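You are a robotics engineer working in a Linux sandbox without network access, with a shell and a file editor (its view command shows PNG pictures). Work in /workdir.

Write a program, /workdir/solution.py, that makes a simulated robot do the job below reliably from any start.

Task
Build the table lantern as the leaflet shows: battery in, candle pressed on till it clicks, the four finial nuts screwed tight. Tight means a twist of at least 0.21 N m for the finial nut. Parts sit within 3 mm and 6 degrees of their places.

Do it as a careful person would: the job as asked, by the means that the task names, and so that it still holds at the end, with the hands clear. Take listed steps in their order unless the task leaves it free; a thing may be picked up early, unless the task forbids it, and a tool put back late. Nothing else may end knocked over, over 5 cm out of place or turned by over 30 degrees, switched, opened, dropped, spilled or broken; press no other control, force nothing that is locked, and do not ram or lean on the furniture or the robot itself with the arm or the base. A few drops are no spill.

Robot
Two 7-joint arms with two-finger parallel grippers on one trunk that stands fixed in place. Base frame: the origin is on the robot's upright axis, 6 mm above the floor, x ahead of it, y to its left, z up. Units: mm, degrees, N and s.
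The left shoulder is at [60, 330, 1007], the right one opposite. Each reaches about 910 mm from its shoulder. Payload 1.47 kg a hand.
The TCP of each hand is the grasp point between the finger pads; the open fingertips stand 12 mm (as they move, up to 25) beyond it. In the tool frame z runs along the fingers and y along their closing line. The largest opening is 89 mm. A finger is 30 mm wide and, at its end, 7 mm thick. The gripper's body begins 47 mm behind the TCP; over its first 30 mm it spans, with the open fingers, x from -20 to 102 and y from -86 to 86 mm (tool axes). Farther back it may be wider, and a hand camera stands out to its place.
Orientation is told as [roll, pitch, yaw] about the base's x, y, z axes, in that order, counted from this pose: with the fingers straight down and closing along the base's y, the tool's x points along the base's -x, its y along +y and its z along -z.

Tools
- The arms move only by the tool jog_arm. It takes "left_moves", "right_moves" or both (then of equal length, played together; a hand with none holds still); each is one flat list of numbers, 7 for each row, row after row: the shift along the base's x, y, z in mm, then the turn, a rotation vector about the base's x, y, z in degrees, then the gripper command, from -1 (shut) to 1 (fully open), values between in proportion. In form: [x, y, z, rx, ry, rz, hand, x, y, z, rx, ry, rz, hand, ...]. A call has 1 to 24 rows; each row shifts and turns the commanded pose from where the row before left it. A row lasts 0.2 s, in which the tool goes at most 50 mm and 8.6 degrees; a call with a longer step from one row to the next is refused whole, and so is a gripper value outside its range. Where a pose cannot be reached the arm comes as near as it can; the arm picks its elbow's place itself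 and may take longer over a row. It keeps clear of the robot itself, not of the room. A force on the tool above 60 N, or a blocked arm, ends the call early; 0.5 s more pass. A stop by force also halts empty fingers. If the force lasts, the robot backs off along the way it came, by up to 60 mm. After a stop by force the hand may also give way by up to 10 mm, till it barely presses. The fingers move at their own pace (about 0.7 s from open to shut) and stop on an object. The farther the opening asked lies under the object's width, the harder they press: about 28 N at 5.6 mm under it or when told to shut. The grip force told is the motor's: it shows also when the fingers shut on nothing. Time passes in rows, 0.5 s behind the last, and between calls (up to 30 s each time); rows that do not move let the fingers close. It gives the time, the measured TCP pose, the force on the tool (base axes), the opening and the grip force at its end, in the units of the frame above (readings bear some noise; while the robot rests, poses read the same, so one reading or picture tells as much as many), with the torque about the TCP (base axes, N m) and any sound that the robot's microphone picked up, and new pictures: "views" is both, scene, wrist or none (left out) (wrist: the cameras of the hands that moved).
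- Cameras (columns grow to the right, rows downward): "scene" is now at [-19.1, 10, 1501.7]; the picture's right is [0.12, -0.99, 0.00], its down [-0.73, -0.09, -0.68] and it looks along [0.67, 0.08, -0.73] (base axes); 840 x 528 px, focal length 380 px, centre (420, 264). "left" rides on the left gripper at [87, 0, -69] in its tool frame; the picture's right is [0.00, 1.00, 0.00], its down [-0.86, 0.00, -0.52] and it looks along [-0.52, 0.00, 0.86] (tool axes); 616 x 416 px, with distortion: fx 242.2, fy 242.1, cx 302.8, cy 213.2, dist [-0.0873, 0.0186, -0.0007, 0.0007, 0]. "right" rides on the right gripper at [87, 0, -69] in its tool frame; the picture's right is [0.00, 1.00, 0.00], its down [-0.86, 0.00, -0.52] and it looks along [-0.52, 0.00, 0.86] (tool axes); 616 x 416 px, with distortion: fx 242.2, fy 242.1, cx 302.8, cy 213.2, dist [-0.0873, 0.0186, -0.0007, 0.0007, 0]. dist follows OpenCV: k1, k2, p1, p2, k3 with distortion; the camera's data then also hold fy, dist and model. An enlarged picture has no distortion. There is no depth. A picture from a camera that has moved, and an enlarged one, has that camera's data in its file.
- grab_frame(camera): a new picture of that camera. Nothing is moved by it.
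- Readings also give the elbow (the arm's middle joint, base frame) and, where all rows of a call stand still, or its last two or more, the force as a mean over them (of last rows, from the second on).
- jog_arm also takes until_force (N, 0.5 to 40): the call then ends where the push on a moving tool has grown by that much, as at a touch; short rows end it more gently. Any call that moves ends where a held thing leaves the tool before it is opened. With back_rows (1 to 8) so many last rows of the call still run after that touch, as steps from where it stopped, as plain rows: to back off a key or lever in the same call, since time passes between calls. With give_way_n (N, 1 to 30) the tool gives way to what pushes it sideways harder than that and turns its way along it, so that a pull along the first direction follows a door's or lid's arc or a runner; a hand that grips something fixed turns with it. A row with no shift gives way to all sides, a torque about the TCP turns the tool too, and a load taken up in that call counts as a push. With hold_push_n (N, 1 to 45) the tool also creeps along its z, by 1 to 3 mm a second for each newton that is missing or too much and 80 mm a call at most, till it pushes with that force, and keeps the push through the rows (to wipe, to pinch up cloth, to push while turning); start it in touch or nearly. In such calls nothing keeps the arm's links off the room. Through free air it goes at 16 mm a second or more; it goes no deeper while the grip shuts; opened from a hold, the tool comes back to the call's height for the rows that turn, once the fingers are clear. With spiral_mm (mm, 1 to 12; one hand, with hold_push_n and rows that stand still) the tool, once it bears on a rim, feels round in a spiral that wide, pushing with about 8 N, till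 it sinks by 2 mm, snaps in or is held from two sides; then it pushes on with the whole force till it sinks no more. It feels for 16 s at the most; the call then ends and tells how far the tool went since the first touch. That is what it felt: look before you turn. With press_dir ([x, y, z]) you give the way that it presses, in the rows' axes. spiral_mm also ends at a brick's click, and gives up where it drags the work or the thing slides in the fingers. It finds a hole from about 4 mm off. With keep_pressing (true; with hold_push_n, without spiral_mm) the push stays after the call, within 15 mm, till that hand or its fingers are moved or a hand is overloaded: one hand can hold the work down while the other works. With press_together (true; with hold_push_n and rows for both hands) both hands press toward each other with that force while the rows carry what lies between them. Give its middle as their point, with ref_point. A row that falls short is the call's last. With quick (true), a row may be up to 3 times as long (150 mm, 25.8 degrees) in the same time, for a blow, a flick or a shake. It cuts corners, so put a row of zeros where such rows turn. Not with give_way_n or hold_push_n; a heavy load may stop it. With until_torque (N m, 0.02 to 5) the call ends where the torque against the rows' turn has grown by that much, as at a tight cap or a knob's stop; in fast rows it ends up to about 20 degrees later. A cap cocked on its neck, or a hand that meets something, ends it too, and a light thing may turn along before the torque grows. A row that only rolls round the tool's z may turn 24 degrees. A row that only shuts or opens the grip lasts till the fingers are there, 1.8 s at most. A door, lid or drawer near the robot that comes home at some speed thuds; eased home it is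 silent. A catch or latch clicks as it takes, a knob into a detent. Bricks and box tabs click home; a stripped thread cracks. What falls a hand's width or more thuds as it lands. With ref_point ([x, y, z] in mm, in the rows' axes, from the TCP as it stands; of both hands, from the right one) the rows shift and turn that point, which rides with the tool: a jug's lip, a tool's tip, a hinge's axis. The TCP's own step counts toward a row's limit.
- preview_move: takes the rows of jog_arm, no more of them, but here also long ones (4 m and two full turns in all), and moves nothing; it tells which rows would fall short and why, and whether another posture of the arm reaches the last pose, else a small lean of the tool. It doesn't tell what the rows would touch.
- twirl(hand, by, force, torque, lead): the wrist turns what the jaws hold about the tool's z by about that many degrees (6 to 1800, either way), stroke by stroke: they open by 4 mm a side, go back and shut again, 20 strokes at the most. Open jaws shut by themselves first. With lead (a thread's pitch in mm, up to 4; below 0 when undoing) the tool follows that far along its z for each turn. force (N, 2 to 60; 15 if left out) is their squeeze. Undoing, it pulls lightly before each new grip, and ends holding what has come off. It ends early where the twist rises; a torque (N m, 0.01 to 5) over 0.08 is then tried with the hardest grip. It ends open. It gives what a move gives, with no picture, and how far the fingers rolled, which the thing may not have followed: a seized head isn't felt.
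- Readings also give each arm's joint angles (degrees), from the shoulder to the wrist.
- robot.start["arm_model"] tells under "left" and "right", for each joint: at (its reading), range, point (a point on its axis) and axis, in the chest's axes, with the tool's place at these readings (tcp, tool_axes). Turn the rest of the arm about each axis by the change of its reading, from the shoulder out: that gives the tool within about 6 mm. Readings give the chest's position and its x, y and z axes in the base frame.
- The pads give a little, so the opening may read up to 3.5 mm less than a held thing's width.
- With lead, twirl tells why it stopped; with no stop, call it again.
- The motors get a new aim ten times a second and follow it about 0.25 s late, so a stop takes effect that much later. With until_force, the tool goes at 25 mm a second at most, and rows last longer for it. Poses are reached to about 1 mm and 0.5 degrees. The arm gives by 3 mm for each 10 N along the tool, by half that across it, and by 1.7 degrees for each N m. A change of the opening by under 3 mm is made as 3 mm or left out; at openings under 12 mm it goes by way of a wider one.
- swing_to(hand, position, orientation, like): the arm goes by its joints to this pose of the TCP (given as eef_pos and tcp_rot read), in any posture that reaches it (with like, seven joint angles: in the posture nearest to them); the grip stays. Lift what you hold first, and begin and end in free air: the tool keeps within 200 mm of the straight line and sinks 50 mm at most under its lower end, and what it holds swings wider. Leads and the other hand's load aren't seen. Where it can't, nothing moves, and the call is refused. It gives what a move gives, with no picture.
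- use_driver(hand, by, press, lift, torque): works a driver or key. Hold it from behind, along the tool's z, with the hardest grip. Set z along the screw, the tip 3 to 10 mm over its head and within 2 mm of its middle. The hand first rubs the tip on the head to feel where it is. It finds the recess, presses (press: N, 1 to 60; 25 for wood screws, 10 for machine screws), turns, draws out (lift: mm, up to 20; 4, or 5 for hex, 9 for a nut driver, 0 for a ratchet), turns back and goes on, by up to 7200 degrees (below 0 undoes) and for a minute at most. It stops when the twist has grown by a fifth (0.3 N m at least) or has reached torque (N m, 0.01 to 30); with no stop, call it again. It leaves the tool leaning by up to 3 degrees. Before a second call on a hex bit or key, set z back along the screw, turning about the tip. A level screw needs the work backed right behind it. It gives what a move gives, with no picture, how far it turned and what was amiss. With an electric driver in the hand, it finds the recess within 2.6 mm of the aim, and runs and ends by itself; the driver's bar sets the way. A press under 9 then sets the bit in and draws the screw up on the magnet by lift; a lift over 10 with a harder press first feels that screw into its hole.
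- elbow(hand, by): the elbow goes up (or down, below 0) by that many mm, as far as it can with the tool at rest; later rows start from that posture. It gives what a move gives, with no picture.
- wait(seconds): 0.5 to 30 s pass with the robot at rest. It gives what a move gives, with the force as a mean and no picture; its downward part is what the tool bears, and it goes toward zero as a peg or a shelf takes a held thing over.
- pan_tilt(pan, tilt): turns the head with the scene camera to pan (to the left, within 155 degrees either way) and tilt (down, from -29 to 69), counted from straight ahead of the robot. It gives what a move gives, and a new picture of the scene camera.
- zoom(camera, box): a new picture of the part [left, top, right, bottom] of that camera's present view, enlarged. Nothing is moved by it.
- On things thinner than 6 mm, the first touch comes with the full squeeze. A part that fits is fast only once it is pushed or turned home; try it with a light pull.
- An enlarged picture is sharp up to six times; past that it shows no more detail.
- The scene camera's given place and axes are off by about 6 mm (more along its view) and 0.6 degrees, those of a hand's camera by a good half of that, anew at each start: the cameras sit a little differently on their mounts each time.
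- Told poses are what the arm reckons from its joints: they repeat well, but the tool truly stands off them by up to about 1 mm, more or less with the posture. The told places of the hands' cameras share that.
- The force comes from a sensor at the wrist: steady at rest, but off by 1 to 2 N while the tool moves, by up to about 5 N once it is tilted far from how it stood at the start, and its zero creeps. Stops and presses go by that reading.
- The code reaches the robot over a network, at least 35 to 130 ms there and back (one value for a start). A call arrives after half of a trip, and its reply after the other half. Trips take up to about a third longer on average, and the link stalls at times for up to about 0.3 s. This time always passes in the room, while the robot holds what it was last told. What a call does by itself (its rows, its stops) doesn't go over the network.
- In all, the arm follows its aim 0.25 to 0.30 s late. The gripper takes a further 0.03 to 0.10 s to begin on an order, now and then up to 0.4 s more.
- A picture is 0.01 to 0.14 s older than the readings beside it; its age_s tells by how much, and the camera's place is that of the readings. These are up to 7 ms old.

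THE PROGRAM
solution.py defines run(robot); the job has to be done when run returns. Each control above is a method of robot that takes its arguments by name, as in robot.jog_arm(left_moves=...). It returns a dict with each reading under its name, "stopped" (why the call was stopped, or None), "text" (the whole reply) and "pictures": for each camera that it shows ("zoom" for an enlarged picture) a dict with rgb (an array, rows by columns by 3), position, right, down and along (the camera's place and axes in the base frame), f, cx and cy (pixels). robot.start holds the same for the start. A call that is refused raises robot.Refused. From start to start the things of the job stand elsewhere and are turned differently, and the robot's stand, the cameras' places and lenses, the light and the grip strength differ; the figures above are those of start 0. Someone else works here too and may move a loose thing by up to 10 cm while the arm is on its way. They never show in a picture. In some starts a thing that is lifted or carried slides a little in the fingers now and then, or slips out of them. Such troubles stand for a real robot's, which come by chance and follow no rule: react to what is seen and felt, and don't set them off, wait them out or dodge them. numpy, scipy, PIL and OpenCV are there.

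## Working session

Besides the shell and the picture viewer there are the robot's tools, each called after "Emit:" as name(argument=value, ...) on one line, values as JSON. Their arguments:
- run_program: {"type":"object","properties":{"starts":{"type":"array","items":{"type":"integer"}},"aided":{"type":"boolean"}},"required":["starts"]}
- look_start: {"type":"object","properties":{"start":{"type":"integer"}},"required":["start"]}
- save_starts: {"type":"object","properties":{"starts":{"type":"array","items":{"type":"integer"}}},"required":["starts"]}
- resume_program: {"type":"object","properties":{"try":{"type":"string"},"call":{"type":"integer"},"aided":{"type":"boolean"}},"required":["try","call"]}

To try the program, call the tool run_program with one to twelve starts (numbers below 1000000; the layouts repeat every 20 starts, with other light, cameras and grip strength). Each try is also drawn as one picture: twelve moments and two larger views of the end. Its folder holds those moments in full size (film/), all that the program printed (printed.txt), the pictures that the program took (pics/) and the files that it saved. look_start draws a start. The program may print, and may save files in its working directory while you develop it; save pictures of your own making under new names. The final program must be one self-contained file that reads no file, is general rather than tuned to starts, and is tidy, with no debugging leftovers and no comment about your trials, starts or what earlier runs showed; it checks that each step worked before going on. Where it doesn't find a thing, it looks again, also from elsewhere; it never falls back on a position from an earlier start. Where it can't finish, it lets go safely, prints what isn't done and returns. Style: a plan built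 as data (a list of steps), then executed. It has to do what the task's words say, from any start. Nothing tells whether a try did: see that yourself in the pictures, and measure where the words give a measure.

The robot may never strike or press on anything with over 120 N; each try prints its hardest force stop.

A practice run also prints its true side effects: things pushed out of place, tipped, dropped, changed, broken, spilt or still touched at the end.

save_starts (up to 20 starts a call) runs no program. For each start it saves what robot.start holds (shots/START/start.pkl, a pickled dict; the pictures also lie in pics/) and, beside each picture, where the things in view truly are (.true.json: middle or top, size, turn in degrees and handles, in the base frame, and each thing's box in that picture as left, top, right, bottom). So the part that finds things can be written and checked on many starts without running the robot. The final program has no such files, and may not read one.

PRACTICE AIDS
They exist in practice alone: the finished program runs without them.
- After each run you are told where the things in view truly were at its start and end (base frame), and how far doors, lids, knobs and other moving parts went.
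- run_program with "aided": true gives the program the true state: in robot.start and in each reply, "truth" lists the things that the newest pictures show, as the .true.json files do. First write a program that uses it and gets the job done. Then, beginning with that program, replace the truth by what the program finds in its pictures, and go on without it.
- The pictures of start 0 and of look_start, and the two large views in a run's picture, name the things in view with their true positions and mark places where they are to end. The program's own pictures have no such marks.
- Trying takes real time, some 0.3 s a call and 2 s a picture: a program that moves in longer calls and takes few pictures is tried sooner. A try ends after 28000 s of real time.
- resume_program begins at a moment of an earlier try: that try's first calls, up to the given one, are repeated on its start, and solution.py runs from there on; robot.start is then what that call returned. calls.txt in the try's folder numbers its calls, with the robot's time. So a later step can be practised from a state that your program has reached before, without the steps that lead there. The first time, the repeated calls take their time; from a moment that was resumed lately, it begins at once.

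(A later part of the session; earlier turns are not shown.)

```bash
cd /workdir/dev && cat src/30_vision.py src/40_robot.py
```

```text
# ---------------------------------------------------------------- seeing: edge search and edge fit

SHAPE_ERROR = 0.15


class View:
    """An enlarged (undistorted) picture. Its true pose is told pose, then mount error, then the arm's sag."""

    def __init__(self, picture, mount, screens=()):
        self.told = camera_pose(picture)
        self.mount, self.sag, self.screens = mount, Unknown(), list(screens)
        self.focal = picture["f"]
        self.centre = np.array([picture["cx"], picture["cy"]]) - 0.5
        self.rgb = np.asarray(picture["rgb"], np.float32)
        self.size = np.array(self.rgb.shape[1::-1])
        self.tones = np.log(self.rgb + 30)
        smooth = cv2.GaussianBlur(self.tones, (0, 0), 1.0)
        self.grain = max(0.0025, float(np.median(norm(smooth[:, 2:] - smooth[:, :-2], axis=2))) / 2)
        self._maps = {}

    @property
    def pose(self):
        return self.told @ self.mount.pose @ self.sag.pose

    def pixels(self, points):
        seen = carry(inv(self.pose), points)
        return self.centre + self.focal * seen[..., :2] / np.maximum(seen[..., 2:], 1.0)

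    def scale(self, point):
        """Pixels for each mm at this point."""
        return self.focal / max(carry(inv(self.pose), point)[2], 30.0)

    def inside(self, pixels, margin=3):
        return ((pixels > margin) & (pixels < self.size - 1 - margin)).all(-1)

    def normals(self, points, tangents):
        along = self.pixels(points + 0.1 * tangents) - self.pixels(points)
        return along[:, ::-1] * (1, -1) / np.maximum(norm(along, axis=1, keepdims=True), 1e-9)

    def facing(self, body, most=3000, framed=False):
        """At most so many of the body's edge rows, in its own frame, that it does not hide itself."""
        eye = carry(inv(body.pose), self.pose[:3, 3])
        rows = body.shape.outline(eye)
        rows = rows[rows[:, 6] > 0]
        if framed:
            rows = rows[self.inside(self.pixels(carry(body.pose, rows[:, :3])))]
        rows = rows[::1 + len(rows) // most]
        return rows[~body.shape.hides(rows[:, :3], eye, -0.25)]

    def unhidden(self, body, rows, others):
        points, eye = carry(body.pose, rows[:, :3]), self.pose[:3, 3]
        hidden = np.zeros(len(rows), bool)
        for other in others:
            if other is not body:
                hidden |= other.hides(points, eye, -0.25)
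        for screen in self.screens:
            hidden |= screen.hides(points, eye, 0.0)
        return rows[~hidden]

    def visible(self, body, others=()):
        """The body's edge rows that are in the picture and that nothing known hides."""
        return self.unhidden(body, self.facing(body, framed=True), others)

    def edges_near(self, points, tangents, reach):
        """Along each point's normal: the normal, and the places and strengths of the four strongest edges."""
        centres, normals = self.pixels(points), self.normals(points, tangents)
        offsets = np.arange(-np.ceil(reach) - 3, np.ceil(reach) + 3.1, 0.5, dtype=np.float32)
        profile = 0
        for side in (-2.4, -1.2, 0, 1.2, 2.4):
            spots = (centres + side * normals[:, ::-1] * (1, -1))[:, None] + offsets[:, None] * normals[:, None]
            profile = profile + cv2.remap(self.rgb, spots.astype(np.float32), None, cv2.INTER_LINEAR,
                                          borderMode=cv2.BORDER_REPLICATE) / 5
        profile = cv2.GaussianBlur(profile, (9, 1), 1.5)
        level = (profile[:, 2:] + profile[:, :-2]) / 2 + 30
        slope = norm(profile[:, 2:] - profile[:, :-2], axis=2)
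        before, here, after = slope[:, :-2], slope[:, 1:-1], slope[:, 2:]
        contrast = np.where((here > before) & (here >= after), here / level.mean(2)[:, 1:-1], 0)
        places = offsets[2:-2] + 0.25 * (before - after) / np.minimum(before - 2 * here + after, -1e-9)
        best = np.argsort(-contrast, axis=1)[:, :4]
        contrast, places = np.take_along_axis(contrast, best, 1), np.take_along_axis(places, best, 1)
        strength = contrast ** 2 / (contrast ** 2 + (4 * self.grain) ** 2)
        strength *= np.sqrt(contrast / np.maximum(contrast[:, :1], 1e-9))
        return normals, (normals * centres).sum(1, keepdims=True) + places, strength

    def edge_maps(self, slack):
        """For twelve directions of the normal: how clear an edge lies within slack pixels."""
        slack = int(np.clip(round(slack), 1, 12))
        if slack not in self._maps:
            smooth = cv2.GaussianBlur(self.tones, (0, 0), 1.0)
            across, down = (cv2.Sobel(smooth, -1, *order, scale=1 / 8) for order in ((1, 0), (0, 1)))
            xx, xy, yy = (cv2.GaussianBlur((a * b).sum(2), (0, 0), 1.0)
                          for a, b in ((across, across), (across, down), (down, down)))
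            energy = xx + yy + (4 * self.grain) ** 2
            disc = cv2.getStructuringElement(cv2.MORPH_ELLIPSE, (2 * slack - 1,) * 2)
            maps = []
            for angle in np.arange(12) * np.pi / 6:
                match = np.maximum(((xx - yy) * np.cos(angle) + 2 * xy * np.sin(angle)) / energy, 0) ** 3
                maps.append(cv2.GaussianBlur(cv2.dilate(match.astype(np.float32), disc), (0, 0), 0.5 * slack))
            self._maps[slack] = np.array(maps)
        return self._maps[slack]


def camera_pose(picture):
    pose = shift(*picture["position"])
    pose[:3, :3] = Rotation.from_matrix(np.c_[picture["right"], picture["down"], picture["along"]]).as_matrix()
    return pose


def edge_match(view, maps, body, shifts, others):
    """How much of the body's edges the picture shows at each of its shifts, and how much there is to show."""
    whole = view.facing(body, most=400)
    rows = view.unhidden(body, whole, others)
    points = carry(body.pose, rows[:, :3])
    normals = view.normals(points, rows[:, 3:6] @ body.pose[:3, :3].T)
    bins = np.round(np.arctan2(normals[:, 1], normals[:, 0]) * 12 / np.pi).astype(int) % 12
    pixels = view.pixels(points + shifts[:, None])
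    framed = view.inside(pixels, 0)
    columns, lines = np.moveaxis(np.round(pixels * framed[..., None]).astype(int), -1, 0)
    return np.where(framed, maps[bins, lines, columns], 0.25) @ rows[:, 6], max(rows[:, 6].sum(), 0.5 * whole[:, 6].sum())


def search(views, shape, poses, reach, pitch, others=(), keep=4, admit=None):
    """The best matches, as (score, pose), among the given poses shifted level by up to reach (x and y).

    admit tells at which of some places the shape's middle may be."""
    reach = np.broadcast_to(reach, 2)
    counts = np.ceil(reach / (12 * pitch)).astype(int)
    half = reach / counts
    xs, ys = (np.arange(-round(h / pitch), round(h / pitch) + 1) * pitch for h in half)
    grid = np.array([(x, y, 0) for x in xs for y in ys])
    tiles = [(2 * np.array(cell) + 1) * half - reach for cell in np.ndindex(*counts)]
    maps = [view.edge_maps((0.7 * pitch + view.sag.spread[0] / 2) * view.scale(poses[0][:3, 3])) for view in views]
    matches = []
    for pose, tile in itertools.product(poses, tiles):
        body = Body(shape, shift(*tile) @ pose)
        shifts = grid[admit(body.middle + grid)] if admit else grid
        if len(shifts):
            shown, whole = zip(*(edge_match(*sight, body, shifts, others) for sight in zip(views, maps)))
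            scores = sum(shown) / sum(whole)
            matches += [(scores[index], shift(*shifts[index]) @ body.pose) for index in np.argsort(-scores)[:6]]
    best = []
    for score, pose in sorted(matches, key=lambda match: -match[0]):
        if len(best) < keep and all(shape.apart(pose, other) > 3 * pitch for _, other in best):
            best.append((score, pose))
    return best


def fit(views, bodies, others=(), slack=3.0, cameras=()):
    """Adjusts the bodies, the views' sags and the given cameras' mounts till the bodies' edges lie on the pictures'."""
    unknowns = {id(u): u for u in [*bodies, *(c.mount for c in cameras), *(v.sag for v in views)] if u.spread.any()}
    slots = {key: slice(6 * i, 6 * i + 6) for i, key in enumerate(unknowns)}
    weights = block_diag(*(u.weights for u in unknowns.values()))
    for share in (1, 0.55, 0.3, 0.15, 0.08, 0):
        sightings = []
        for view, body in itertools.product(views, bodies):
            rows = view.visible(body, [*bodies, *others])
            if len(rows) >= 4:
                points = carry(body.pose, rows[:, :3])
                blur = max(0.8, share * slack * view.scale(points.mean(0)))
                found = view.edges_near(points, rows[:, 3:6] @ body.pose[:3, :3].T, min(2.5 * blur, 40))
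                sightings.append((view, body, rows, blur, *found))
        for _ in range(4):
            matrix = weights.copy()
            vector = -weights @ np.concatenate([to_vector(inv(u.prior) @ u.pose) for u in unknowns.values()])
            for view, body, rows, blur, normals, places, strength in sightings:
                relative = inv(view.pose) @ body.pose
                seen = carry(relative, rows[:, :3])
                flat = seen[:, :2] / seen[:, 2:]
                misses = places - (normals * (view.centre + view.focal * flat)).sum(1, keepdims=True)
                likely = strength * np.exp(-0.5 * (misses / blur) ** 2)
                likely /= likely.sum(1, keepdims=True) + 0.15
                miss = (likely * misses).sum(1) / np.maximum(likely.sum(1), 1e-9)
                variance = (0.5 * blur) ** 2 + (SHAPE_ERROR * view.focal / seen[:, 2]) ** 2
                weight = rows[:, 6] * likely.sum(1) / (1 + len(rows) / 30) / variance
                pull = view.focal / seen[:, 2:] * np.c_[normals, -(normals * flat).sum(1)]
                jacobian = np.zeros((len(rows), len(weights)))
                of_camera = -np.einsum("ni,nij->nj", pull, lever(seen))
                of_body = np.einsum("ni,nij->nj", pull @ relative[:3, :3], lever(rows[:, :3]))
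                for unknown, block in ((body, of_body), (view.mount, of_camera), (view.sag, of_camera)):
                    if id(unknown) in slots:
                        jacobian[:, slots[id(unknown)]] = block
                matrix += jacobian.T @ (weight[:, None] * jacobian)
                vector += jacobian.T @ (weight * miss)
            change = np.linalg.solve(matrix, vector)
            for key, unknown in unknowns.items():
                unknown.pose = unknown.pose @ from_vector(change[slots[key]])


def support(views, body, others=(), least=0.25):
    """The share of the body's visible edges that the pictures confirm; low where under least of it is in view."""
    confirmed, expected, whole = 0.0, 0.0, 0.0
    for view in views:
        rows = view.visible(body, others)
        whole = max(whole, view.facing(body)[:, 6].sum())
        if len(rows) >= 4:
            points = carry(body.pose, rows[:, :3])
            leeway = max(1.0, 0.35 * view.scale(points.mean(0)))
            normals, places, strength = view.edges_near(points, rows[:, 3:6] @ body.pose[:3, :3].T, 2 * leeway)
            misses = places - (normals * view.pixels(points)).sum(1, keepdims=True)
            confirmed += rows[:, 6] @ (strength * np.exp(-0.5 * (misses / leeway) ** 2)).max(1)
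            expected += rows[:, 6].sum()
    return confirmed / max(expected, least * whole, 1e-9)


def fit_best(views, body, starts, others, spread, slack, pivot=(0, 0, 0)):
    """Fits the body from each of the starts and keeps the best, in doubt the nearest; returns its support."""
    others, trials = [other for other in others if other is not body], []
    for start in starts:
        trial = Body(body.shape, start).expect(spread, pivot)
        fit(views, [trial], others, slack=slack)
        share = support(views, trial, others)
        trials.append((share - 0.004 * min(body.shape.apart(trial.pose, body.pose), 10), share, trial.pose))
        for view in views:
            view.sag.pose = view.sag.prior
    _, share, body.pose = max(trials, key=lambda trial: trial[0])
    return share


def track(views, body, others, reach, swing, spread, rises=(0,)):
    """Looks for the body within reach mm and swing degrees of its pose and moves it to the best match.

    Returns the support for that match."""
    pitch = float(np.clip(reach / 8, 1, 3))
    step = np.degrees(3 * pitch / norm(np.ptp(body.corners[:, :2], axis=0)))
    angles = np.linspace(-swing, swing, 1 + 2 * int(np.ceil(swing / step)))
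    poses = [shift(*body.middle + rise * UP) @ turn(z=angle) @ shift(*-body.middle) @ body.pose
             for angle in angles for rise in rises]
    matches = search(views, body.shape, poses, reach, pitch, [other for other in others if other is not body], keep=2)
    starts = [body.pose] + [pose for score, pose in matches if score > 0.8 * matches[0][0]]
    return fit_best(views, body, starts, others, spread, 1.5 * pitch)
# ---------------------------------------------------------------- the robot: hands and cameras

MARGIN = 8.0        # mm of stretch that an arm always keeps in hand
ROLL_LIMIT = 155.0
TRUNK = 200.0       # the wrists stay at least this far ahead
OPEN = 89.0


class Setback(Exception):
    """Something did not work; the step may be tried again."""


class Link:
    """The robot's controls, keeping the newest readings and what was heard."""

    def __init__(self, robot):
        self.robot, self.reading, self.sounds = robot, dict(robot.start), []

    def __call__(self, control, **arguments):
        try:
            reply = getattr(self.robot, control)(**arguments)
        except self.robot.Refused as refusal:
            raise Setback(f"{control} was refused: {refusal}") from refusal
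        self.reading.update(reply)
        self.sounds += [str(reply["heard"])] if reply.get("heard") else []
        return reply


def fingertips(opening):
    """How far the fingertips stand beyond the TCP."""
    return np.sqrt(55 ** 2 - (opening / 2 - 8.6) ** 2) - 30


@lru_cache
def hand_shape(opening, with_camera=True):
    shape, tip, half = Shape(5), fingertips(opening), opening / 2
    for side in (-1, 1):
        shape.block(32, 7, tip - 9, tip, 0, side * (half + 3.5)).block(32, 13.5, tip - 41, tip - 9, 0, side * (half + 6.75))
        shape.block(28, 24, -47, tip - 39, 0, side * (half + 14)).block(28, 30, -70, -35, 0, side * (40 + 0.36 * opening))
    shape.block(50, 104, -90, -47).block(63, 104, -125, -90).block(76, 104, -160, -125).block(26, 28, -122, -84, -43)
    shape.lathe([(50, -300, 1), (50, -160, 1)])
    if with_camera:
        shape.block(34, 28, -100, -67, 94).block(30, 16, -116, -90, 70).block(30, 16, -133, -107, 45)
    return shape


def pointing(yaw, lean=0.0):
    """The tool pointing down with its camera toward yaw, the fingers leaning that way by lean."""
    return turn(z=yaw) @ turn(y=-lean) @ DOWN


def lean_of(pose):
    """The rotation vector that tips a tool from straight down to this pose's direction."""
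    axis = np.cross(-UP, pose[:3, 2])
    return axis / max(norm(axis), 1e-9) * tilt_of(pose @ DOWN)


class Hand:
    def __init__(self, link, side):
        self.link, self.side = link, side
        model = link.reading["arm_model"][side]
        joints, axis = np.array(model["point"]), np.array(model["tool_axes"][2])
        self.shoulder = joints[0] + link.reading["chest position"]
        self.length = norm(joints[3] - joints[0]) + norm(joints[5] - joints[3])
        self.wrist_back = (model["tcp"] - joints[5]) @ axis
        self.wrist_aside = norm(np.cross(model["tcp"] - joints[5], axis))
        outside = np.sign(self.shoulder[1])
        self.parking = shift(*self.shoulder + (350, outside * 100, 90)) @ pointing(outside * 110, -33)
        self.camera = Camera(link, side, self)
        self.asked, self.tare = OPEN, np.zeros(3)
        self.load, self.hold = None, None
        self.failures = []      # poses at which this hand has had no luck

    @property
    def pose(self):
        pose = shift(*self.link.reading[self.side + "_eef_pos"])
        pose[:3, :3] = Rotation.from_euler("xyz", self.link.reading[self.side + "_tcp_rot"], degrees=True).as_matrix()
        return pose @ turn(y=180)

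    @property
    def opening(self):
        return self.link.reading[self.side + "_grip_width"]

    @property
    def force(self):
        return np.array(self.link.reading[self.side + "_contact_force"])

    @property
    def torque(self):
        return np.array(self.link.reading[self.side + "_wrist_torque"])

    def body(self, pose=None, opening=None, with_camera=True):
        shape = hand_shape(int(round(self.opening if opening is None else opening)), with_camera)
        return Body(shape, self.pose if pose is None else pose)

    def outward(self, place):
        return heading(np.asarray(place)[:2] - self.shoulder[:2])

    def slack(self, pose):
        """How much farther the arm could stretch at this pose."""
        wrist = (pose[:3, 3] - self.shoulder) @ pose[:3, :3] - (0, 0, self.wrist_back)
        return self.length - np.hypot(wrist[2], norm(wrist[:2]) - self.wrist_aside)

    def roll(self, pose):
        """About the last joint's angle: 0 where the camera stands on the side away from the shoulder."""
        return wrap(yaw_of(turn(*-lean_of(pose)) @ pose) - self.outward(pose[:3, 3]))

    def reaches(self, pose):
        return (self.slack(pose) >= MARGIN and abs(self.roll(pose)) <= ROLL_LIMIT
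                and carry(pose, (0, 0, -self.wrist_back))[0] > TRUNK
                and all(norm(step_between(pose, failure)) > 8 for failure in self.failures))

    def eased(self, pose, pivot):
        """The pose, leaning outward about pivot (tool frame) as far as the arm needs to reach it."""
        point = carry(pose, pivot)
        axis = carry(turn(z=self.outward(point)), (0, -1, 0))
        for _ in range(60):
            if self.slack(pose) >= MARGIN - 1:
                break
            pose = shift(*point) @ turn(*axis) @ shift(*-point) @ pose
        return pose

    def jog(self, steps, **options):
        """Plays the steps as rows; returns why they were cut short, or None."""
        grip = 2 * self.asked / OPEN - 1
        for first in range(0, len(steps), 24):
            rows = [float(value) for step in steps[first:first + 24] for value in (*step, grip)]
            reply = self.link("jog_arm", **{self.side + "_moves": rows}, **options)
            if self.load is not None:
                self.load.pose = self.pose @ self.hold
                if self.opening < 1.2 or "left the tool" in str(reply["stopped"]):
                    part, self.load = self.load, None
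                    raise Setback(f"the {part.kind.name} has slipped out of the fingers")
            if reply["stopped"] or "out of reach" in reply["text"]:
                return reply["stopped"] or "out of reach"
        return None

    def follow(self, poses, pace=45.0, **options):
        """Goes through the poses, by at most pace mm a row."""
        steps = []
        for start, end in zip([self.pose, *poses], poses):
            step = step_between(start, end)
            count = max(1, int(np.ceil(max(norm(step[:3]) / pace, norm(step[3:]) / 8.4))))
            steps += [step / count] * count
        return self.jog(steps, **options)

    def move(self, offset, pace=45.0, **options):
        return self.follow([shift(*offset) @ self.pose], pace, **options)

    def settle(self, goal, point=(0, 0, 0), tolerance=0.3):
        """Nudges the tool till point (tool frame) stands where the goal puts it.

        The joints move in steps of about a millimetre at the tool, so tiny tilts are tried to land between them."""
        self.jog([np.zeros(6)])
        for attempt in range(8):
            miss = carry(goal, point) - carry(self.pose, point)
            if norm(miss) > 8:
                raise Setback(f"the {self.side} hand does not get to its place")
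            if norm(miss[:2]) < tolerance * (1 + attempt / 12) and abs(miss[2]) < 0.9:
                break
            tilt = carry(turn(z=137 * attempt), (0.12, 0, 0)) * (attempt > 1)
            self.jog([np.r_[0.6 * miss, tilt], np.zeros(6)])

    def relax(self):
        """Gives way to what pushes the tool sideways."""
        for _ in range(4):
            push = (self.force - self.tare) * (1, 1, 0)
            if norm(push) < 1.3:
                break
            self.jog([np.r_[0.25 * push * min(1, 5 / norm(push)), 0, 0, 0], np.zeros(6)])

    def press(self, force, done=lambda: False):
        """Presses straight down, a little harder each time, till it is done or has reached the force; then eases off."""
        for _ in range(30):
            push = self.force - self.tare
            if done() or push[2] > force or norm(self.force) > 54:
                break
            self.jog([np.r_[0.25 * push[:2], -2, 0, 0, 0], np.zeros(6)])
        log("pressed", self.force - self.tare, self.link.sounds)
        for _ in range(4):
            push = self.force - self.tare
            if push[2] > 3:
                self.jog([np.r_[push * (0.2, 0.2, 0.25), 0, 0, 0], np.zeros(6)])

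    def grip(self, opening):
        if opening != self.asked:
            self.asked = opening
            self.jog([np.zeros(6)])

    def let_go(self):
        part, self.load = self.load, None
        self.grip(part.kind.gape)

    def rise(self, height, **options):
        """Goes straight up to this height, leaning outward where the arm is too short."""
        top = shift(z=max(height - self.pose[2, 3], 5)) @ self.pose
        pivot = np.zeros(3) if self.load is None else self.hold[:3, 3]
        return self.follow([self.eased(pose, pivot) for pose in stretch(self.pose, top, 20)], **options)

    def course(self, goal):
        """Poses on the straight way to the goal, rolling the way round that the wrist allows."""
        ends = [np.r_[pose[:3, 3], lean_of(pose), self.roll(pose)] for pose in (self.pose, goal)]
        span = ends[1] - ends[0]
        count = int(np.ceil(max(norm(span[:3]) / 40, (norm(span[3:6]) + abs(span[6])) / 7.5, 1)))
        return [shift(*row[:3]) @ turn(*row[3:6]) @ pointing(row[6] + self.outward(row[:3]))
                for row in np.linspace(*ends, count + 1)]

    def cross(self, goal, things, headroom=18.0):
        """Goes up, across and down to the goal, clear of the things, with what it holds; tells whether it got there."""
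        course = self.course(goal)
        tops = [carry(thing.pose, thing.shape.skin[::3]) for thing in things if thing is not self.load]
        tops = np.concatenate(tops + [np.zeros((1, 3))])
        moving = self.body().shape.skin[::4]
        pivot = np.zeros(3)
        if self.load is not None:
            moving, pivot = np.r_[moving, carry(self.hold, self.load.shape.skin[::3])], self.hold[:3, 3]
        floor = cKDTree(tops[:, :2])
        height = -np.inf
        for pose in course:
            points = carry(pose, moving)
            pairs = cKDTree(points[:, :2]).sparse_distance_matrix(floor, 30, output_type="ndarray")
            if len(pairs):
                height = max(height, pose[2, 3] + (tops[pairs["j"], 2] - points[pairs["i"], 2]).max() + headroom)
        raised = [shift(z=max(0, height - pose[2, 3])) @ pose for pose in course]
        way = [*stretch(course[0], raised[0]), *raised[1:], *stretch(raised[-1], goal)]
        stopped = self.follow([self.eased(pose, pivot) for pose in way[:-1]] + [goal])
        if stopped not in (None, "out of reach"):
            raise Setback(f"the {self.side} hand was stopped on its way: {stopped}")
        return norm(step_between(self.pose, goal)) < 5

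    def travel(self, goal, things):
        """Goes to the goal; where a joint comes to its end, it unfolds the arm at the side and tries anew."""
        if not self.cross(goal, things):
            self.cross(self.parking, things)
            self.park()
            if not self.cross(goal, things):
                self.failures.append(goal)
                raise Setback(f"the {self.side} hand does not get to its place")

    def park(self):
        """Swings into the arm's usual posture at the side, from where its camera overlooks the table."""
        angles = Rotation.from_matrix((self.parking @ turn(y=180))[:3, :3]).as_euler("xyz", degrees=True)
        self.link("swing_to", hand=self.side, position=self.parking[:3, 3].tolist(), orientation=angles.tolist(),
                  like=[-27, -15, 0, 110, 0, 85, 0])


def stretch(start, end, pace=40.0):
    """Poses on the straight way after start, up to end; none where the two are the same."""
    step = step_between(start, end)
    count = int(np.ceil(norm(step[:3]) / pace - 1e-6))
    return [stepped(start, step * (index + 1) / count) for index in range(count)]


class Camera:
    def __init__(self, link, name, hand=None):
        self.link, self.name, self.hand = link, name, hand
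        self.mount = Unknown(spread=(3, 3, 3, 0.35, 0.35, 0.35) if hand else (5, 5, 8, 0.6, 0.6, 0.6))
        self.note(link.reading["pictures"][name])

    def note(self, picture):
        self.focal, self.centre = picture["f"], np.array([picture["cx"], picture["cy"]])
        self.size = np.array(np.shape(picture["rgb"])[1::-1])
        self.bend = picture.get("dist", (0, 0))[:2]
        self.seat = inv(self.hand.pose) @ camera_pose(picture) if self.hand else camera_pose(picture)

    def parked(self):
        """This camera with a mount error of its own, which takes up how the parked arm stands off its told pose."""
        camera = copy.copy(self)
        camera.mount = Unknown(self.mount.pose, (1, 1, 1, 0.2, 0.2, 0.2))
        return camera

    def view(self, points, screens, margin):
        """An enlarged picture of the points, with margin mm around them."""
        pose = (self.hand.pose @ self.seat if self.hand else self.seat) @ self.mount.pose
        seen = carry(inv(pose), points)
        depth = np.maximum(seen[:, 2:], 30)
        flat = np.clip(np.r_[seen[:, :2] - margin, seen[:, :2] + margin] / np.r_[depth, depth], -1.3, 1.3)
        square = (flat ** 2).sum(1, keepdims=True)
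        pixels = self.centre + self.focal * flat * (1 + self.bend[0] * square + self.bend[1] * square ** 2)
        pixels = np.clip(pixels, 0, self.size)
        half = self.size / 2 * np.clip((np.ptp(pixels, axis=0) / self.size).max(), 1 / 6, 0.9)
        middle = np.clip((pixels.min(0) + pixels.max(0)) / 2, half, self.size - half)
        reply = self.link("zoom", camera=self.name, box=np.r_[middle - half, middle + half].tolist())
        return View(reply["pictures"]["zoom"], self.mount, screens)
```

```bash
cd /workdir/dev && cat src/50_job.py src/55_find.py
```

```text
# ---------------------------------------------------------------- what is known about the table

SEEN, CLEARLY_SEEN = 0.45, 0.6              # least support for a thing to count as seen
STANDING = (5, 5, 0.5, 0, 0, 5)             # spread of a thing that stands at a known height
SAG = (0.4, 0.4, 0.4, 0.05, 0.05, 0.05)     # spread of a hand's camera about its told pose
FAR_SAG = (0.8, 0.8, 0.8, 0, 0, 0)          # and of a camera that watches from afar
TABLE_SEARCH = upright(700, 0, 740)         # middle of the room in which the kit is first looked for
EDGE = Shape(4).line((0, -110, 0), (0, 110, 0))


class Job:
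    def __init__(self, robot):
        self.link = Link(robot)
        self.hands = [Hand(self.link, side) for side in ("left", "right")]
        self.head = Camera(self.link, "scene")
        self.watchers = [self.head]
        self.table, self.lantern, self.stores = None, None, {}
        self.loose, self.lost = [], []
        self.busy, self.way = None, None

    def things(self, but=None):
        return [thing for thing in (self.table, self.lantern, *self.stores.values(), *self.loose) if thing not in (None, but)]

    def use(self, hand):
        """Makes this the working hand, with the other one out of its way."""
        if self.busy is not hand:
            self.rest()
        self.busy = hand
        return hand

    def rest(self):
        if self.busy:
            self.busy.cross(self.busy.parking, self.things())
            self.busy.park()
            self.busy.grip(OPEN)
            self.busy = None

    def turn_head(self, pan):
        self.head.note(self.link("pan_tilt", pan=pan, tilt=48)["pictures"]["scene"])

    def look(self, camera, points, margin=8.0):
        screens = [hand.body(with_camera=hand is not camera.hand) for hand in self.hands if hand in (camera.hand, self.busy)]
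        return camera.view(points, screens, margin)

    def views(self, points, margin=12.0):
        """Pictures of the points from the working hand, the head and the parked hands."""
        self.link("wait", seconds=0.5)
        near = [self.look(self.busy.camera, points, margin)] if self.busy else []
        far = [self.look(camera, points, margin + 15) for camera in self.watchers if camera is self.head or camera.hand is not self.busy]
        for view in far:
            view.sag.expect(FAR_SAG)
        return near + far

    def look_from(self, hand, target, distance, yaw, lean):
        """Brings the hand's camera to look at the target from this distance."""
        pose = pointing(yaw, lean)
        pose = shift(*(target - carry(pose @ hand.camera.seat, (0, 0, distance)))) @ pose
        self.use(hand).travel(hand.eased(pose, hand.camera.seat[:3, 3]), self.things())
        self.link("wait", seconds=0.5)


def patch(middle, depth, width):
    """The corners of a level rectangle about this pose."""
    return carry(middle, [(depth / 2 * i, width / 2 * j, 0) for i, j in CORNERS])


def discover(job, shape, name):
    """Finds a large thing anywhere on the table with the head camera."""
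    for pan, swing in ((0, 30), (15, 90), (-15, 180)):
        if pan:
            job.turn_head(pan)
        middle = TABLE_SEARCH if job.table is None else upright(*TABLE_SEARCH[:2, 3], job.table.place[2])
        view = job.look(job.head, patch(middle, 500, 1160))
        poses = [middle @ turn(z=yaw) for yaw in range(-swing, swing + 1, 6)]
        for _, pose in search([view], shape, poses, (240, 540), 6, keep=3):
            body = Body(shape, pose)
            if track([job.look(job.head, body.corners, 20)], body, [], 12, 6, (5, 5, 2, 0, 0, 5)) > SEEN:
                return body
    raise Setback(f"the {name} was not found")


def survey(job):
    """Finds the base, the tray, the rack and the table's near edge."""
    for hand in job.hands:
        hand.park()
    job.turn_head(0)
    job.lantern = base = discover(job, BASE, "base")
    hand = job.use(job.hands[0])
    from_head = job.look(job.head, base.corners, 20)
    hand.travel(shift(*(base.place + (-200, 60, 330))) @ pointing(-20, 45), [])
    job.look_from(hand, base.place + 60 * UP, 400, hand.outward(base.place), 50)
    from_hand = job.look(hand.camera, base.corners, 40)
    before = base.pose
    if track([from_hand], base, [], 45, 4, (9, 9, 15, 0, 0, 5), rises=(-20, -10, 0, 10, 20)) < SEEN:
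        raise Setback("the hand's camera does not see the base")
    job.head.mount.pose = inv(from_head.told) @ shift(*base.place - before[:3, 3]) @ from_head.pose
    fit([from_hand, from_head], [base.expect((3, 3, 3, 0, 0, 2))], cameras=[job.head])
    job.table = Body(TABLE, find_edge(job, hand))
    job.rest()
    for store, shape in (("tray", TRAY), ("rack", RACK)):
        job.stores[store] = discover(job, stocked(store, shape), store)


def find_edge(job, hand):
    """The table's near edge: the first long line on the way from the base to the robot."""
    for back in (270, 340):
        edge = shift(*job.lantern.place * (1, 0.5, 1) - (back, 0, 0))
        job.look_from(hand, edge[:3, 3], 400, 0, 10)
        view = job.look(hand.camera, patch(edge, 220, 240))
        lines = search([view], EDGE, [edge @ turn(z=yaw) for yaw in range(-12, 13)], (100, 0.5), 2, keep=8)
        lines = [pose for score, pose in lines if score > 0.6]
        if lines:
            return max(lines, key=lambda pose: pose[0, 3])
    raise Setback("the table's edge was not found")


def relocate(job, body, name):
    """Brings the pose of the lantern, the tray or the rack up to date, wherever it has gone."""
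    before, trials = upright(*body.place[:2], job.table.place[2], yaw_of(body.pose)), []
    for reach, swing in ((12, 6), (36, 18), (130, 45)):
        body.pose = before
        trials.append((track(job.views(body.corners, reach), body, job.things(), reach, swing, STANDING), body.pose))
        agreed = len(trials) > 1 and norm(step_between(trials[-2][1], body.pose)) < 3
        if trials[-1][0] > (SEEN if agreed else CLEARLY_SEEN):
            break
    share, body.pose = max(trials, key=lambda trial: trial[0])
    if share < SEEN:
        body.pose = before
        raise Setback(f"the {name} was not found")


# ---------------------------------------------------------------- drawing the base within reach

TRAIL = 0.0042      # degrees by which the base swings round for each mm of pull and mm of lever


def choose_workplace(job):
    """Near the table's edge, between the arms and clear of the tray and the rack."""
    places = []
    for y in range(-60, 101, 5):
        x = max(carry(job.table.pose, (0, y + side - job.table.place[1], 0))[0] for side in (-75, 75)) + 80
        pose = upright(max(x, 560), y, job.table.place[2])
        places.append((Body(BASE, pose).gap(job.stores.values(), 30) - abs(y - 10) / 2, pose))
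    return max(places, key=lambda place: place[0])[1]


def rod_grasp(job, rod, pull):
    """A hand and a pose from which to pinch this rod and pull it, so low down that the base does not tip."""
    options = []
    for hand, yaw, lean in itertools.product(job.hands, range(-45, 46, 15), (62, 68)):
        pose = shift(*rod) @ pointing(yaw, lean) @ shift(z=-10)
        back = carry(turn(z=yaw), (-55, 0, 15))
        stations = [shift(*offset) @ pose for offset in (0 * back, back, pull, pull + back)]
        if all(hand.reaches(station) for station in stations):
            room = min(hand.body(station, 35).gap(job.things(job.lantern), 25) for station in stations)
            room = min(room, hand.body(pose, 35).gap([job.lantern], 25) + 15)
            options.append((room + 6 * (hand is job.busy) - abs(yaw) / 15 - lean / 6, room, hand, pose, back))
    _, room, hand, pose, back = max(options, key=lambda option: option[0], default=(0, 0, None, None, None))
    if room < 5:
        raise Setback("no hand can get at the base")
    return job.use(hand), pose, back


def draw_base(job):
    """Walks the base to the workplace, pulling its two near rods in turn."""
    lantern, workplace, height = job.lantern, choose_workplace(job), 70
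    for _ in range(24):
        relocate(job, lantern, "base")
        square = upright(*lantern.place, wrap(yaw_of(lantern.pose), 90))
        near = [(-ROD, ROD, height), (-ROD, -ROD, height)]
        rods = carry(square, near)
        lags = (carry(workplace, near) - rods) * (1, 1, 0)
        first, second = np.argsort(-norm(lags, axis=1))
        if norm(lags[first]) < 9:
            lantern.pose = square
            job.rest()
            return
        pull = lags[first] * min(1, 1 - (norm(lags[second]) - 36) / norm(lags[first]))
        hand, pose, back = rod_grasp(job, rods[first], pull)
        hand.grip(35)
        if norm(hand.pose[:3, 3] - pose[:3, 3]) < 160 and hand.pose[0, 3] < pose[0, 3] - 20:
            hand.follow([shift(*back) @ pose], 25)
        else:
            hand.travel(shift(*back) @ pose, job.things())
        if hand.follow([pose], 12, until_force=5):
            height = min(height + 4, 82)
        else:
            hand.grip(0)
            if 3 < hand.opening < 9:
                hand.move(pull, 10)
                swing = TRAIL * np.cross(rods[first] - lantern.place, pull)[2]
                lantern.pose = shift(*rods[first] + pull) @ turn(z=swing) @ shift(*-rods[first]) @ lantern.pose
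            hand.grip(35)
        hand.move(back, 20)
    raise Setback("the base does not come to the workplace")


def calibrate(job):
    """Learns how the three cameras sit on their mounts from several views of the base, the tray and the rack."""
    lantern, views = job.lantern, []
    for hand, (store, whole) in zip(job.hands, job.stores.items()):
        job.look_from(hand, whole.place + 30 * UP, 380, hand.outward(whole.place), 25)
        of_store, of_base = job.look(hand.camera, whole.corners, 20), []
        for roll, lean, distance in ((-100, 8, 290), (100, 8, 290), (0, 8, 290), (0, 60, 330)):
            job.look_from(hand, lantern.place + 70 * UP, distance, hand.outward(lantern.place) + roll, lean)
            of_base += [job.look(hand.camera, points) for points in (lantern.corners, lantern.corners[::2])]
            of_base[-1].sag = of_base[-2].sag.expect(SAG)
        fit(of_base, [lantern.expect((4, 4, 4, 0, 0, 2))], job.things(), slack=6, cameras=[hand.camera])
        if support(of_base, lantern) < SEEN:
            hand.camera.mount.pose = np.eye(4)
            raise Setback("the base is not where it was")
        whole.pose = upright(*whole.place[:2], lantern.place[2], yaw_of(whole.pose))
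        if track([of_store], whole, [lantern], 16, 2, STANDING) < SEEN:
            raise Setback(f"the {store} is not where it was")
        of_store.sag.expect(SAG)
        views += [*of_base, of_store]
    job.rest()
    bodies = [lantern, *job.stores.values()]
    job.watchers = [job.head] + [hand.camera.parked() for hand in job.hands]
    for camera in job.watchers:
        from_afar = [job.look(camera, body.corners, 15) for body in bodies]
        fit(from_afar, [body.hold_fixed() for body in bodies], slack=8 if camera is job.head else 4, cameras=[camera])
        views += from_afar
    cameras = job.watchers + [hand.camera for hand in job.hands]
    fit(views, [body.expect((2, 2, 1, 0, 0, 1)) for body in bodies], slack=2, cameras=cameras)
    job.table.pose = shift(z=lantern.place[2] - job.table.place[2]) @ job.table.pose
    job.stores["tray"].shape, job.stores["rack"].shape = TRAY, RACK
    job.loose = [Part(kind, job.stores[kind.store].pose @ home) for kind in KINDS for home in kind.homes]
# ---------------------------------------------------------------- finding parts that have been moved or dropped

AREA = 260.0        # side of the squares in which the table is searched
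AREAS = [(x, y) for x in (120, 360) for y in (360, 120, -120, -360)]


def floor_under(things, places):
    """The height of what a part at each of the places would rest on; 0 beside the table."""
    floors = np.zeros(len(places))
    for thing in things:
        spots = carry(inv(thing.pose), places)[:, :2]
        for low, high in thing.shape.boxes:
            if (high - low)[:2].min() > 100:
                over = ((spots > low[:2]) & (spots < high[:2])).all(1)
                floors[over] = np.maximum(floors[over], thing.place[2] + high[2])
    return floors


def restings(kind, pitch):
    """The ways in which a part may have come to rest, each as a list of poses at all turns."""
    def yaws(span, size):
        return np.arange(0, span, np.degrees(3 * pitch / size))
    standing = [turn(z=yaw) for yaw in yaws(360 / (kind.fold or 360), norm(np.ptp(kind.shape.corners[:, :2], axis=0)))]
    lying = [kind.lying(yaw) for yaw in yaws(360, np.hypot(kind.height, kind.width))]
    return [standing, lying] if kind.topples else [standing]


def suspects(job, kind, middle):
    """Poses in the square about middle at which the pictures show something like a part of this kind."""
    things, pitch = job.things(), 2.5 if norm(np.ptp(kind.shape.corners, axis=0)) < 60 else 4.0
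    views = job.views(np.r_[patch(middle, AREA, AREA), patch(shift(z=kind.height + 40) @ middle, AREA, AREA)])
    grid = carry(middle, [(x, y, 0) for x, y in itertools.product(np.linspace(-AREA / 2, AREA / 2, 27), repeat=2)])
    for poses in restings(kind, pitch):
        matches = []
        for floor in np.unique(floor_under(things, grid)[floor_under(things, grid) > 0]):
            def admit(places):
                room = np.min([thing.gaps(places + 2 * UP) for thing in things], axis=0)
                return (floor_under(things, places) == floor) & (room > min(kind.width, kind.height) / 4)
            poses_there = [shift(*middle[:2, 3], floor) @ pose for pose in poses]
            matches += search(views, kind.shape, poses_there, AREA / 2, pitch, keep=3, admit=admit)
        yield from (pose for _, pose in sorted(matches, key=lambda match: -match[0])[:3])


def hunt(job, part):
    """Searches the table for a lost part, first where it was last: from afar, then with a hand's camera from above."""
    last = shift(*part.place[:2], job.table.place[2])
    areas = [shift(*carry(job.table.pose, (x, y, 0))) for x, y in AREAS]
    areas = [last] + sorted(areas, key=lambda area: norm(area[:3, 3] - last[:3, 3]))
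    looks = [(last, False), (last, True)] + [(area, close) for close in (False, True) for area in areas[1:]]
    for area, close in looks:
        if close:
            hand = min(job.hands, key=lambda hand: norm(area[:3, 3] - hand.shoulder))
            job.look_from(hand, area[:3, 3], 400, hand.outward(area[:3, 3]), 30)
        else:
            job.rest()
        trials = [Part(part.kind, pose) for pose in suspects(job, part.kind, area)]
        shares = [track(job.views(trial.corners), trial, job.things(), 6, trial.swing, trial.freedom) for trial in trials]
        if max(shares, default=0) > SEEN + 0.1:
            part.pose = trials[np.argmax(shares)].pose
            job.lost.remove(part)
            job.loose.insert(0, part)
            return
    raise Setback(f"the {part.kind.name} was not found")


def take_stock(job):
    """Looks where the lantern, the tray and the rack now stand, and finds what is lost."""
    job.rest()
    relocate(job, job.lantern, "lantern")
    for name, store in job.stores.items():
        before, riders = store.pose, [part for part in job.loose if store.gaps([part.place])[0] < 9]
        relocate(job, store, name)
        if store.shape.apart(before, store.pose) < 3:
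            store.pose = before
        for part in riders:
            part.pose = store.pose @ inv(before) @ part.pose
    for part in list(job.lost):
        hunt(job, part)


def sight_loose(job, part):
    """Looks closely at a waiting part; it counts as lost if it is not about where it was."""
    before, views = part.pose, job.views(part.corners)
    part.pose = part.straightened
    if track(views, part, job.things(), 8, part.swing, part.freedom) < SEEN:
        part.pose = before
        job.loose.remove(part)
        job.lost.append(part)
        raise Setback(f"the {part.kind.name} is not where it was")
    if part.kind is BATTERY:
        nubs = [Body(NUB, pose) for pose in (part.pose, part.pose @ BATTERY.inverted)]
        right, wrong = (support(views[:1], nub) if len(views[0].visible(nub)) else 0.3 for nub in nubs)
        log("nub", right, wrong)
        if wrong > right:
            part.pose = nubs[1].pose
            raise Setback("the battery lies the other way round")
```

```bash
cd /workdir/dev && cat src/60_take.py src/90_plan.py
```

```text
# ---------------------------------------------------------------- choosing a grip

FLAT_LEANS = (60, 70, 80, 90)   # with these a lying part can be taken and held upright
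ALL_LEANS = (0, 10, 20, 30, 45, *FLAT_LEANS)


@dataclass
class Way:
    """How a part is handled: by which hand, its pose in the tool frame, and how it is turned when taken and when put."""
    part: Part
    hand: Hand
    hold: np.ndarray
    take: np.ndarray = None
    put: np.ndarray = None
    fall: float = 0.0


def hold_for(kind, grip, lean):
    """The part's pose in the tool frame, from where the fingertips' lowest corner has to be."""
    sin, cos, span = np.sin(np.radians(lean)), np.cos(np.radians(lean)), kind.shoulder - kind.tips
    if lean in FLAT_LEANS:
        corner = min(kind.width / 2 - 1.5, 19) - 32 * cos, 0, max(1.5, kind.shoulder - 30)
    else:
        corner = max((span / 2 - 16 * sin) * sin / cos - 16 * cos, -0.22 * span * cos / max(sin, 1e-6)), 0, kind.tips
    return inv(shift(*grip) @ shift(*corner) @ pointing(0, lean) @ shift(16, 0, -fingertips(kind.width)))


def ways_for(job, part, leans):
    hands = sorted(job.hands, key=lambda hand: norm(part.place - hand.shoulder))
    return [Way(part, hand, hold_for(part.kind, grip, lean)) for hand in hands for grip in part.kind.grips for lean in leans]


def merit(job, way, pose, rise=12.0):
    """How well the hand can hold the part at this pose and rise from there; None where it cannot."""
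    hand, things, gape = way.hand, job.things(way.part), way.part.kind.gape
    tool = pose @ inv(way.hold)
    top = shift(z=rise) @ tool
    if not (hand.reaches(tool) and hand.reaches(top)) or hand.body(tool, gape).gap(things, 2) < 1.2:
        return None
    room = hand.body(shift(z=8) @ tool, gape).gap(things, 10)
    return 3 * room + min(hand.slack(tool), hand.slack(top), 25) - abs(hand.roll(tool)) / 10 if room >= 4 else None


def best_of(options):
    """The option of the highest merit among (merit, option) pairs, or None."""
    return max((pair for pair in options if pair[0] is not None), key=lambda pair: pair[0], default=(None, None))[1]


def plan_take(job, way, pose):
    """Tells whether the part can be taken at this pose. Boards sit loosely in their slots, so the hand may tip them a little."""
    kind = way.part.kind
    for tips in ((0,), (-3, 3)) if kind.store == "rack" else ((0,),):
        takes = [spin @ turn(x=tip) for spin in kind.turns for tip in tips]
        way.take = best_of((merit(job, way, pose @ take), take) for take in takes if abs((pose @ take)[2, 1]) < 0.2)
        if way.take is not None:
            return True
    return False


def plan_put(job, way, seat):
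    """Tells whether the part can be led to the seat, or so near it that it slides home by itself."""
    kind = way.part.kind
    for fall in np.arange(0, kind.fall + 1, 5):
        lowest, rise = job.lantern.pose @ seat @ shift(z=fall), kind.gates[0] + 6 - fall
        put = best_of((merit(job, way, lowest @ spin, rise), spin) for spin in kind.turns)
        if put is not None:
            way.put, way.fall = put, fall + 3 * (fall > 0)
            return True
    return False


def direct_way(job, part, pose, seat):
    """A way to take the part at this pose and to seat it in the same grip, or None."""
    ways = ways_for(job, part, part.kind.leans if pose[2, 2] > 0.5 else FLAT_LEANS)
    return next((way for way in ways if plan_take(job, way, pose) and plan_put(job, way, seat)), None)


def free_spots(job, part, resting):
    """Poses at which the part would rest freely in its store or on the table, the nearest first."""
    kind, things = part.kind, job.things(part)
    spots = [job.stores[kind.store].pose @ home @ resting for home in kind.homes]
    for x, y in itertools.product(range(25, 260, 20), range(-300, 401, 20)) if kind.store == "tray" else ():
        spot = job.table.pose @ shift(x, y)
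        floors = floor_under(things, patch(spot, *np.ptp(carry(resting, kind.shape.corners)[:, :2], axis=0) + 20))
        if np.ptp(floors) < 1 and abs(floors[0] - spot[2, 3]) < PLATE + 2:
            spots.append(shift(z=floors[0] - spot[2, 3]) @ spot @ resting)
    for spot in sorted(spots, key=lambda spot: norm(spot[:3, 3] - part.place)):
        if Body(kind.shape, shift(z=7 if kind.store == "tray" else 17) @ spot).gap(things, 7) > 6:
            yield spot


def plan_rest(job, way, seat, lying=False):
    """Where to put the part down for a new grip: upright for its seat, or on its side so that it can be stood up."""
    part = way.part
    for resting in [part.kind.lying(yaw) for yaw in (90, -90)] if lying else [np.eye(4)]:
        for spot in free_spots(job, part, resting):
            if max(hand.slack(shift(*spot[:3, 3] + 40 * UP) @ DOWN) for hand in job.hands) < 3 * MARGIN:
                continue
            pose = best_of((merit(job, way, spot @ spin), spot @ spin) for spin in part.kind.turns if abs((spot @ spin)[2, 1]) < 0.2)
            if pose is not None and (any(plan_take(job, other, pose) for other in ways_for(job, part, FLAT_LEANS)) if lying
                                     else seat is None or direct_way(job, part, pose, seat)):
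                return pose
    return None


def relay_way(job, part, seat):
    """A way to take the part where it is and to put it down where it can be gripped better."""
    pose, ways = part.straightened, ways_for(job, part, ALL_LEANS)
    over = part.kind.inverted if pose[2, 2] < -0.5 else np.eye(4)
    for lying, half_turn, way in itertools.product((False, True)[:1 + (pose[2, 2] < 0.5)], (0, 180), ways):
        way = Way(part, way.hand, turn(z=half_turn) @ way.hold @ over)
        if plan_take(job, way, pose) and plan_rest(job, way, seat, lying) is not None:
            return way
    raise Setback(f"no grip was found for the {part.kind.name}")


def choose_way(job, kind, seat):
    parts = [part for part in job.loose if part.kind is kind]
    ways = (direct_way(job, part, part.straightened, seat) for part in parts)
    return next(filter(None, ways), None) or relay_way(job, parts[0], seat)
# ---------------------------------------------------------------- the plan

@dataclass
class Step:
    name: str
    action: callable
    arguments: tuple = ()


PLAN = [
    Step("find the kit", survey),
    Step("draw the base within reach", draw_base),
    Step("calibrate the cameras", calibrate),
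    Step("battery in", mount, (BATTERY, 0, start_in, press_in)),
    Step("candle pressed on", mount, (CANDLE, 0, set_on, click_on)),
    *(Step(f"post {index + 1}", mount, (POST, index, set_home, nudge)) for index in range(4)),
    *(Step(f"skirt board {index + 1}", mount, (SKIRT, index, set_home, nudge)) for index in range(4)),
    *(Step(f"lattice panel {index + 1}", mount, (PANEL, index, set_home, nudge)) for index in range(4)),
    Step("top frame", mount, (FRAME, 0, set_home, nudge)),
    *(Step(f"finial nut {index + 1} tight", mount, (NUT, index, set_on, screw_tight)) for index in range(4)),
    Step("roof", mount, (ROOF, 0, set_home, nudge)),
    Step("hands clear", Job.rest),
]
ATTEMPTS = 6


def back_off(job):
    """Draws the working hand straight up; a held part that will not come along is left where it sticks."""
    hand = job.busy
    if hand is None or job.table is None:
        return
    top = job.lantern.corners[-1, 2] + 20
    if hand.load is not None and hand.load.place[2] < top - 5:
        if "force" in str(hand.rise(hand.pose[2, 3] + top - hand.load.place[2], until_force=12)) and hand.force[2] < -5:
            hand.let_go()
    if hand.load is None:
        hand.grip(max(hand.asked, min(hand.opening + 12, OPEN)))
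        hand.rise(top + 45)


def regroup(job, attempt):
    """Gets ready for another attempt; a part still in the hand is given a new grip at every second one."""
    back_off(job)
    if job.busy and job.busy.load is not None:
        relocate(job, job.lantern, "lantern")
        if attempt % 2 == 0:
            job.way.hold, job.way.put = job.busy.hold, None
    elif len(job.stores) == 2:
        take_stock(job)


def perform(job, step):
    for attempt in range(ATTEMPTS):
        try:
            if attempt:
                regroup(job, attempt)
            step.action(job, *step.arguments)
            return True
        except Setback as setback:
            print(f"{step.name}: {setback}")
    return False


def give_up(job):
    """Puts down what is held and takes the hands away."""
    def unload(job):
        if job.busy and job.busy.load is not None:
            put_down(job, None)
    for action in (back_off, unload, back_off, Job.rest):
        try:
            action(job)
        except Setback as setback:
            print(f"giving up: {setback}")


def execute(job, plan):
    for index, step in enumerate(plan):
        if not perform(job, step):
            give_up(job)
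            print("Not done:", "; ".join(left.name for left in plan[index:]))
            return
    print("The lantern is built.")


def run(robot):
    execute(Job(robot), PLAN)
```

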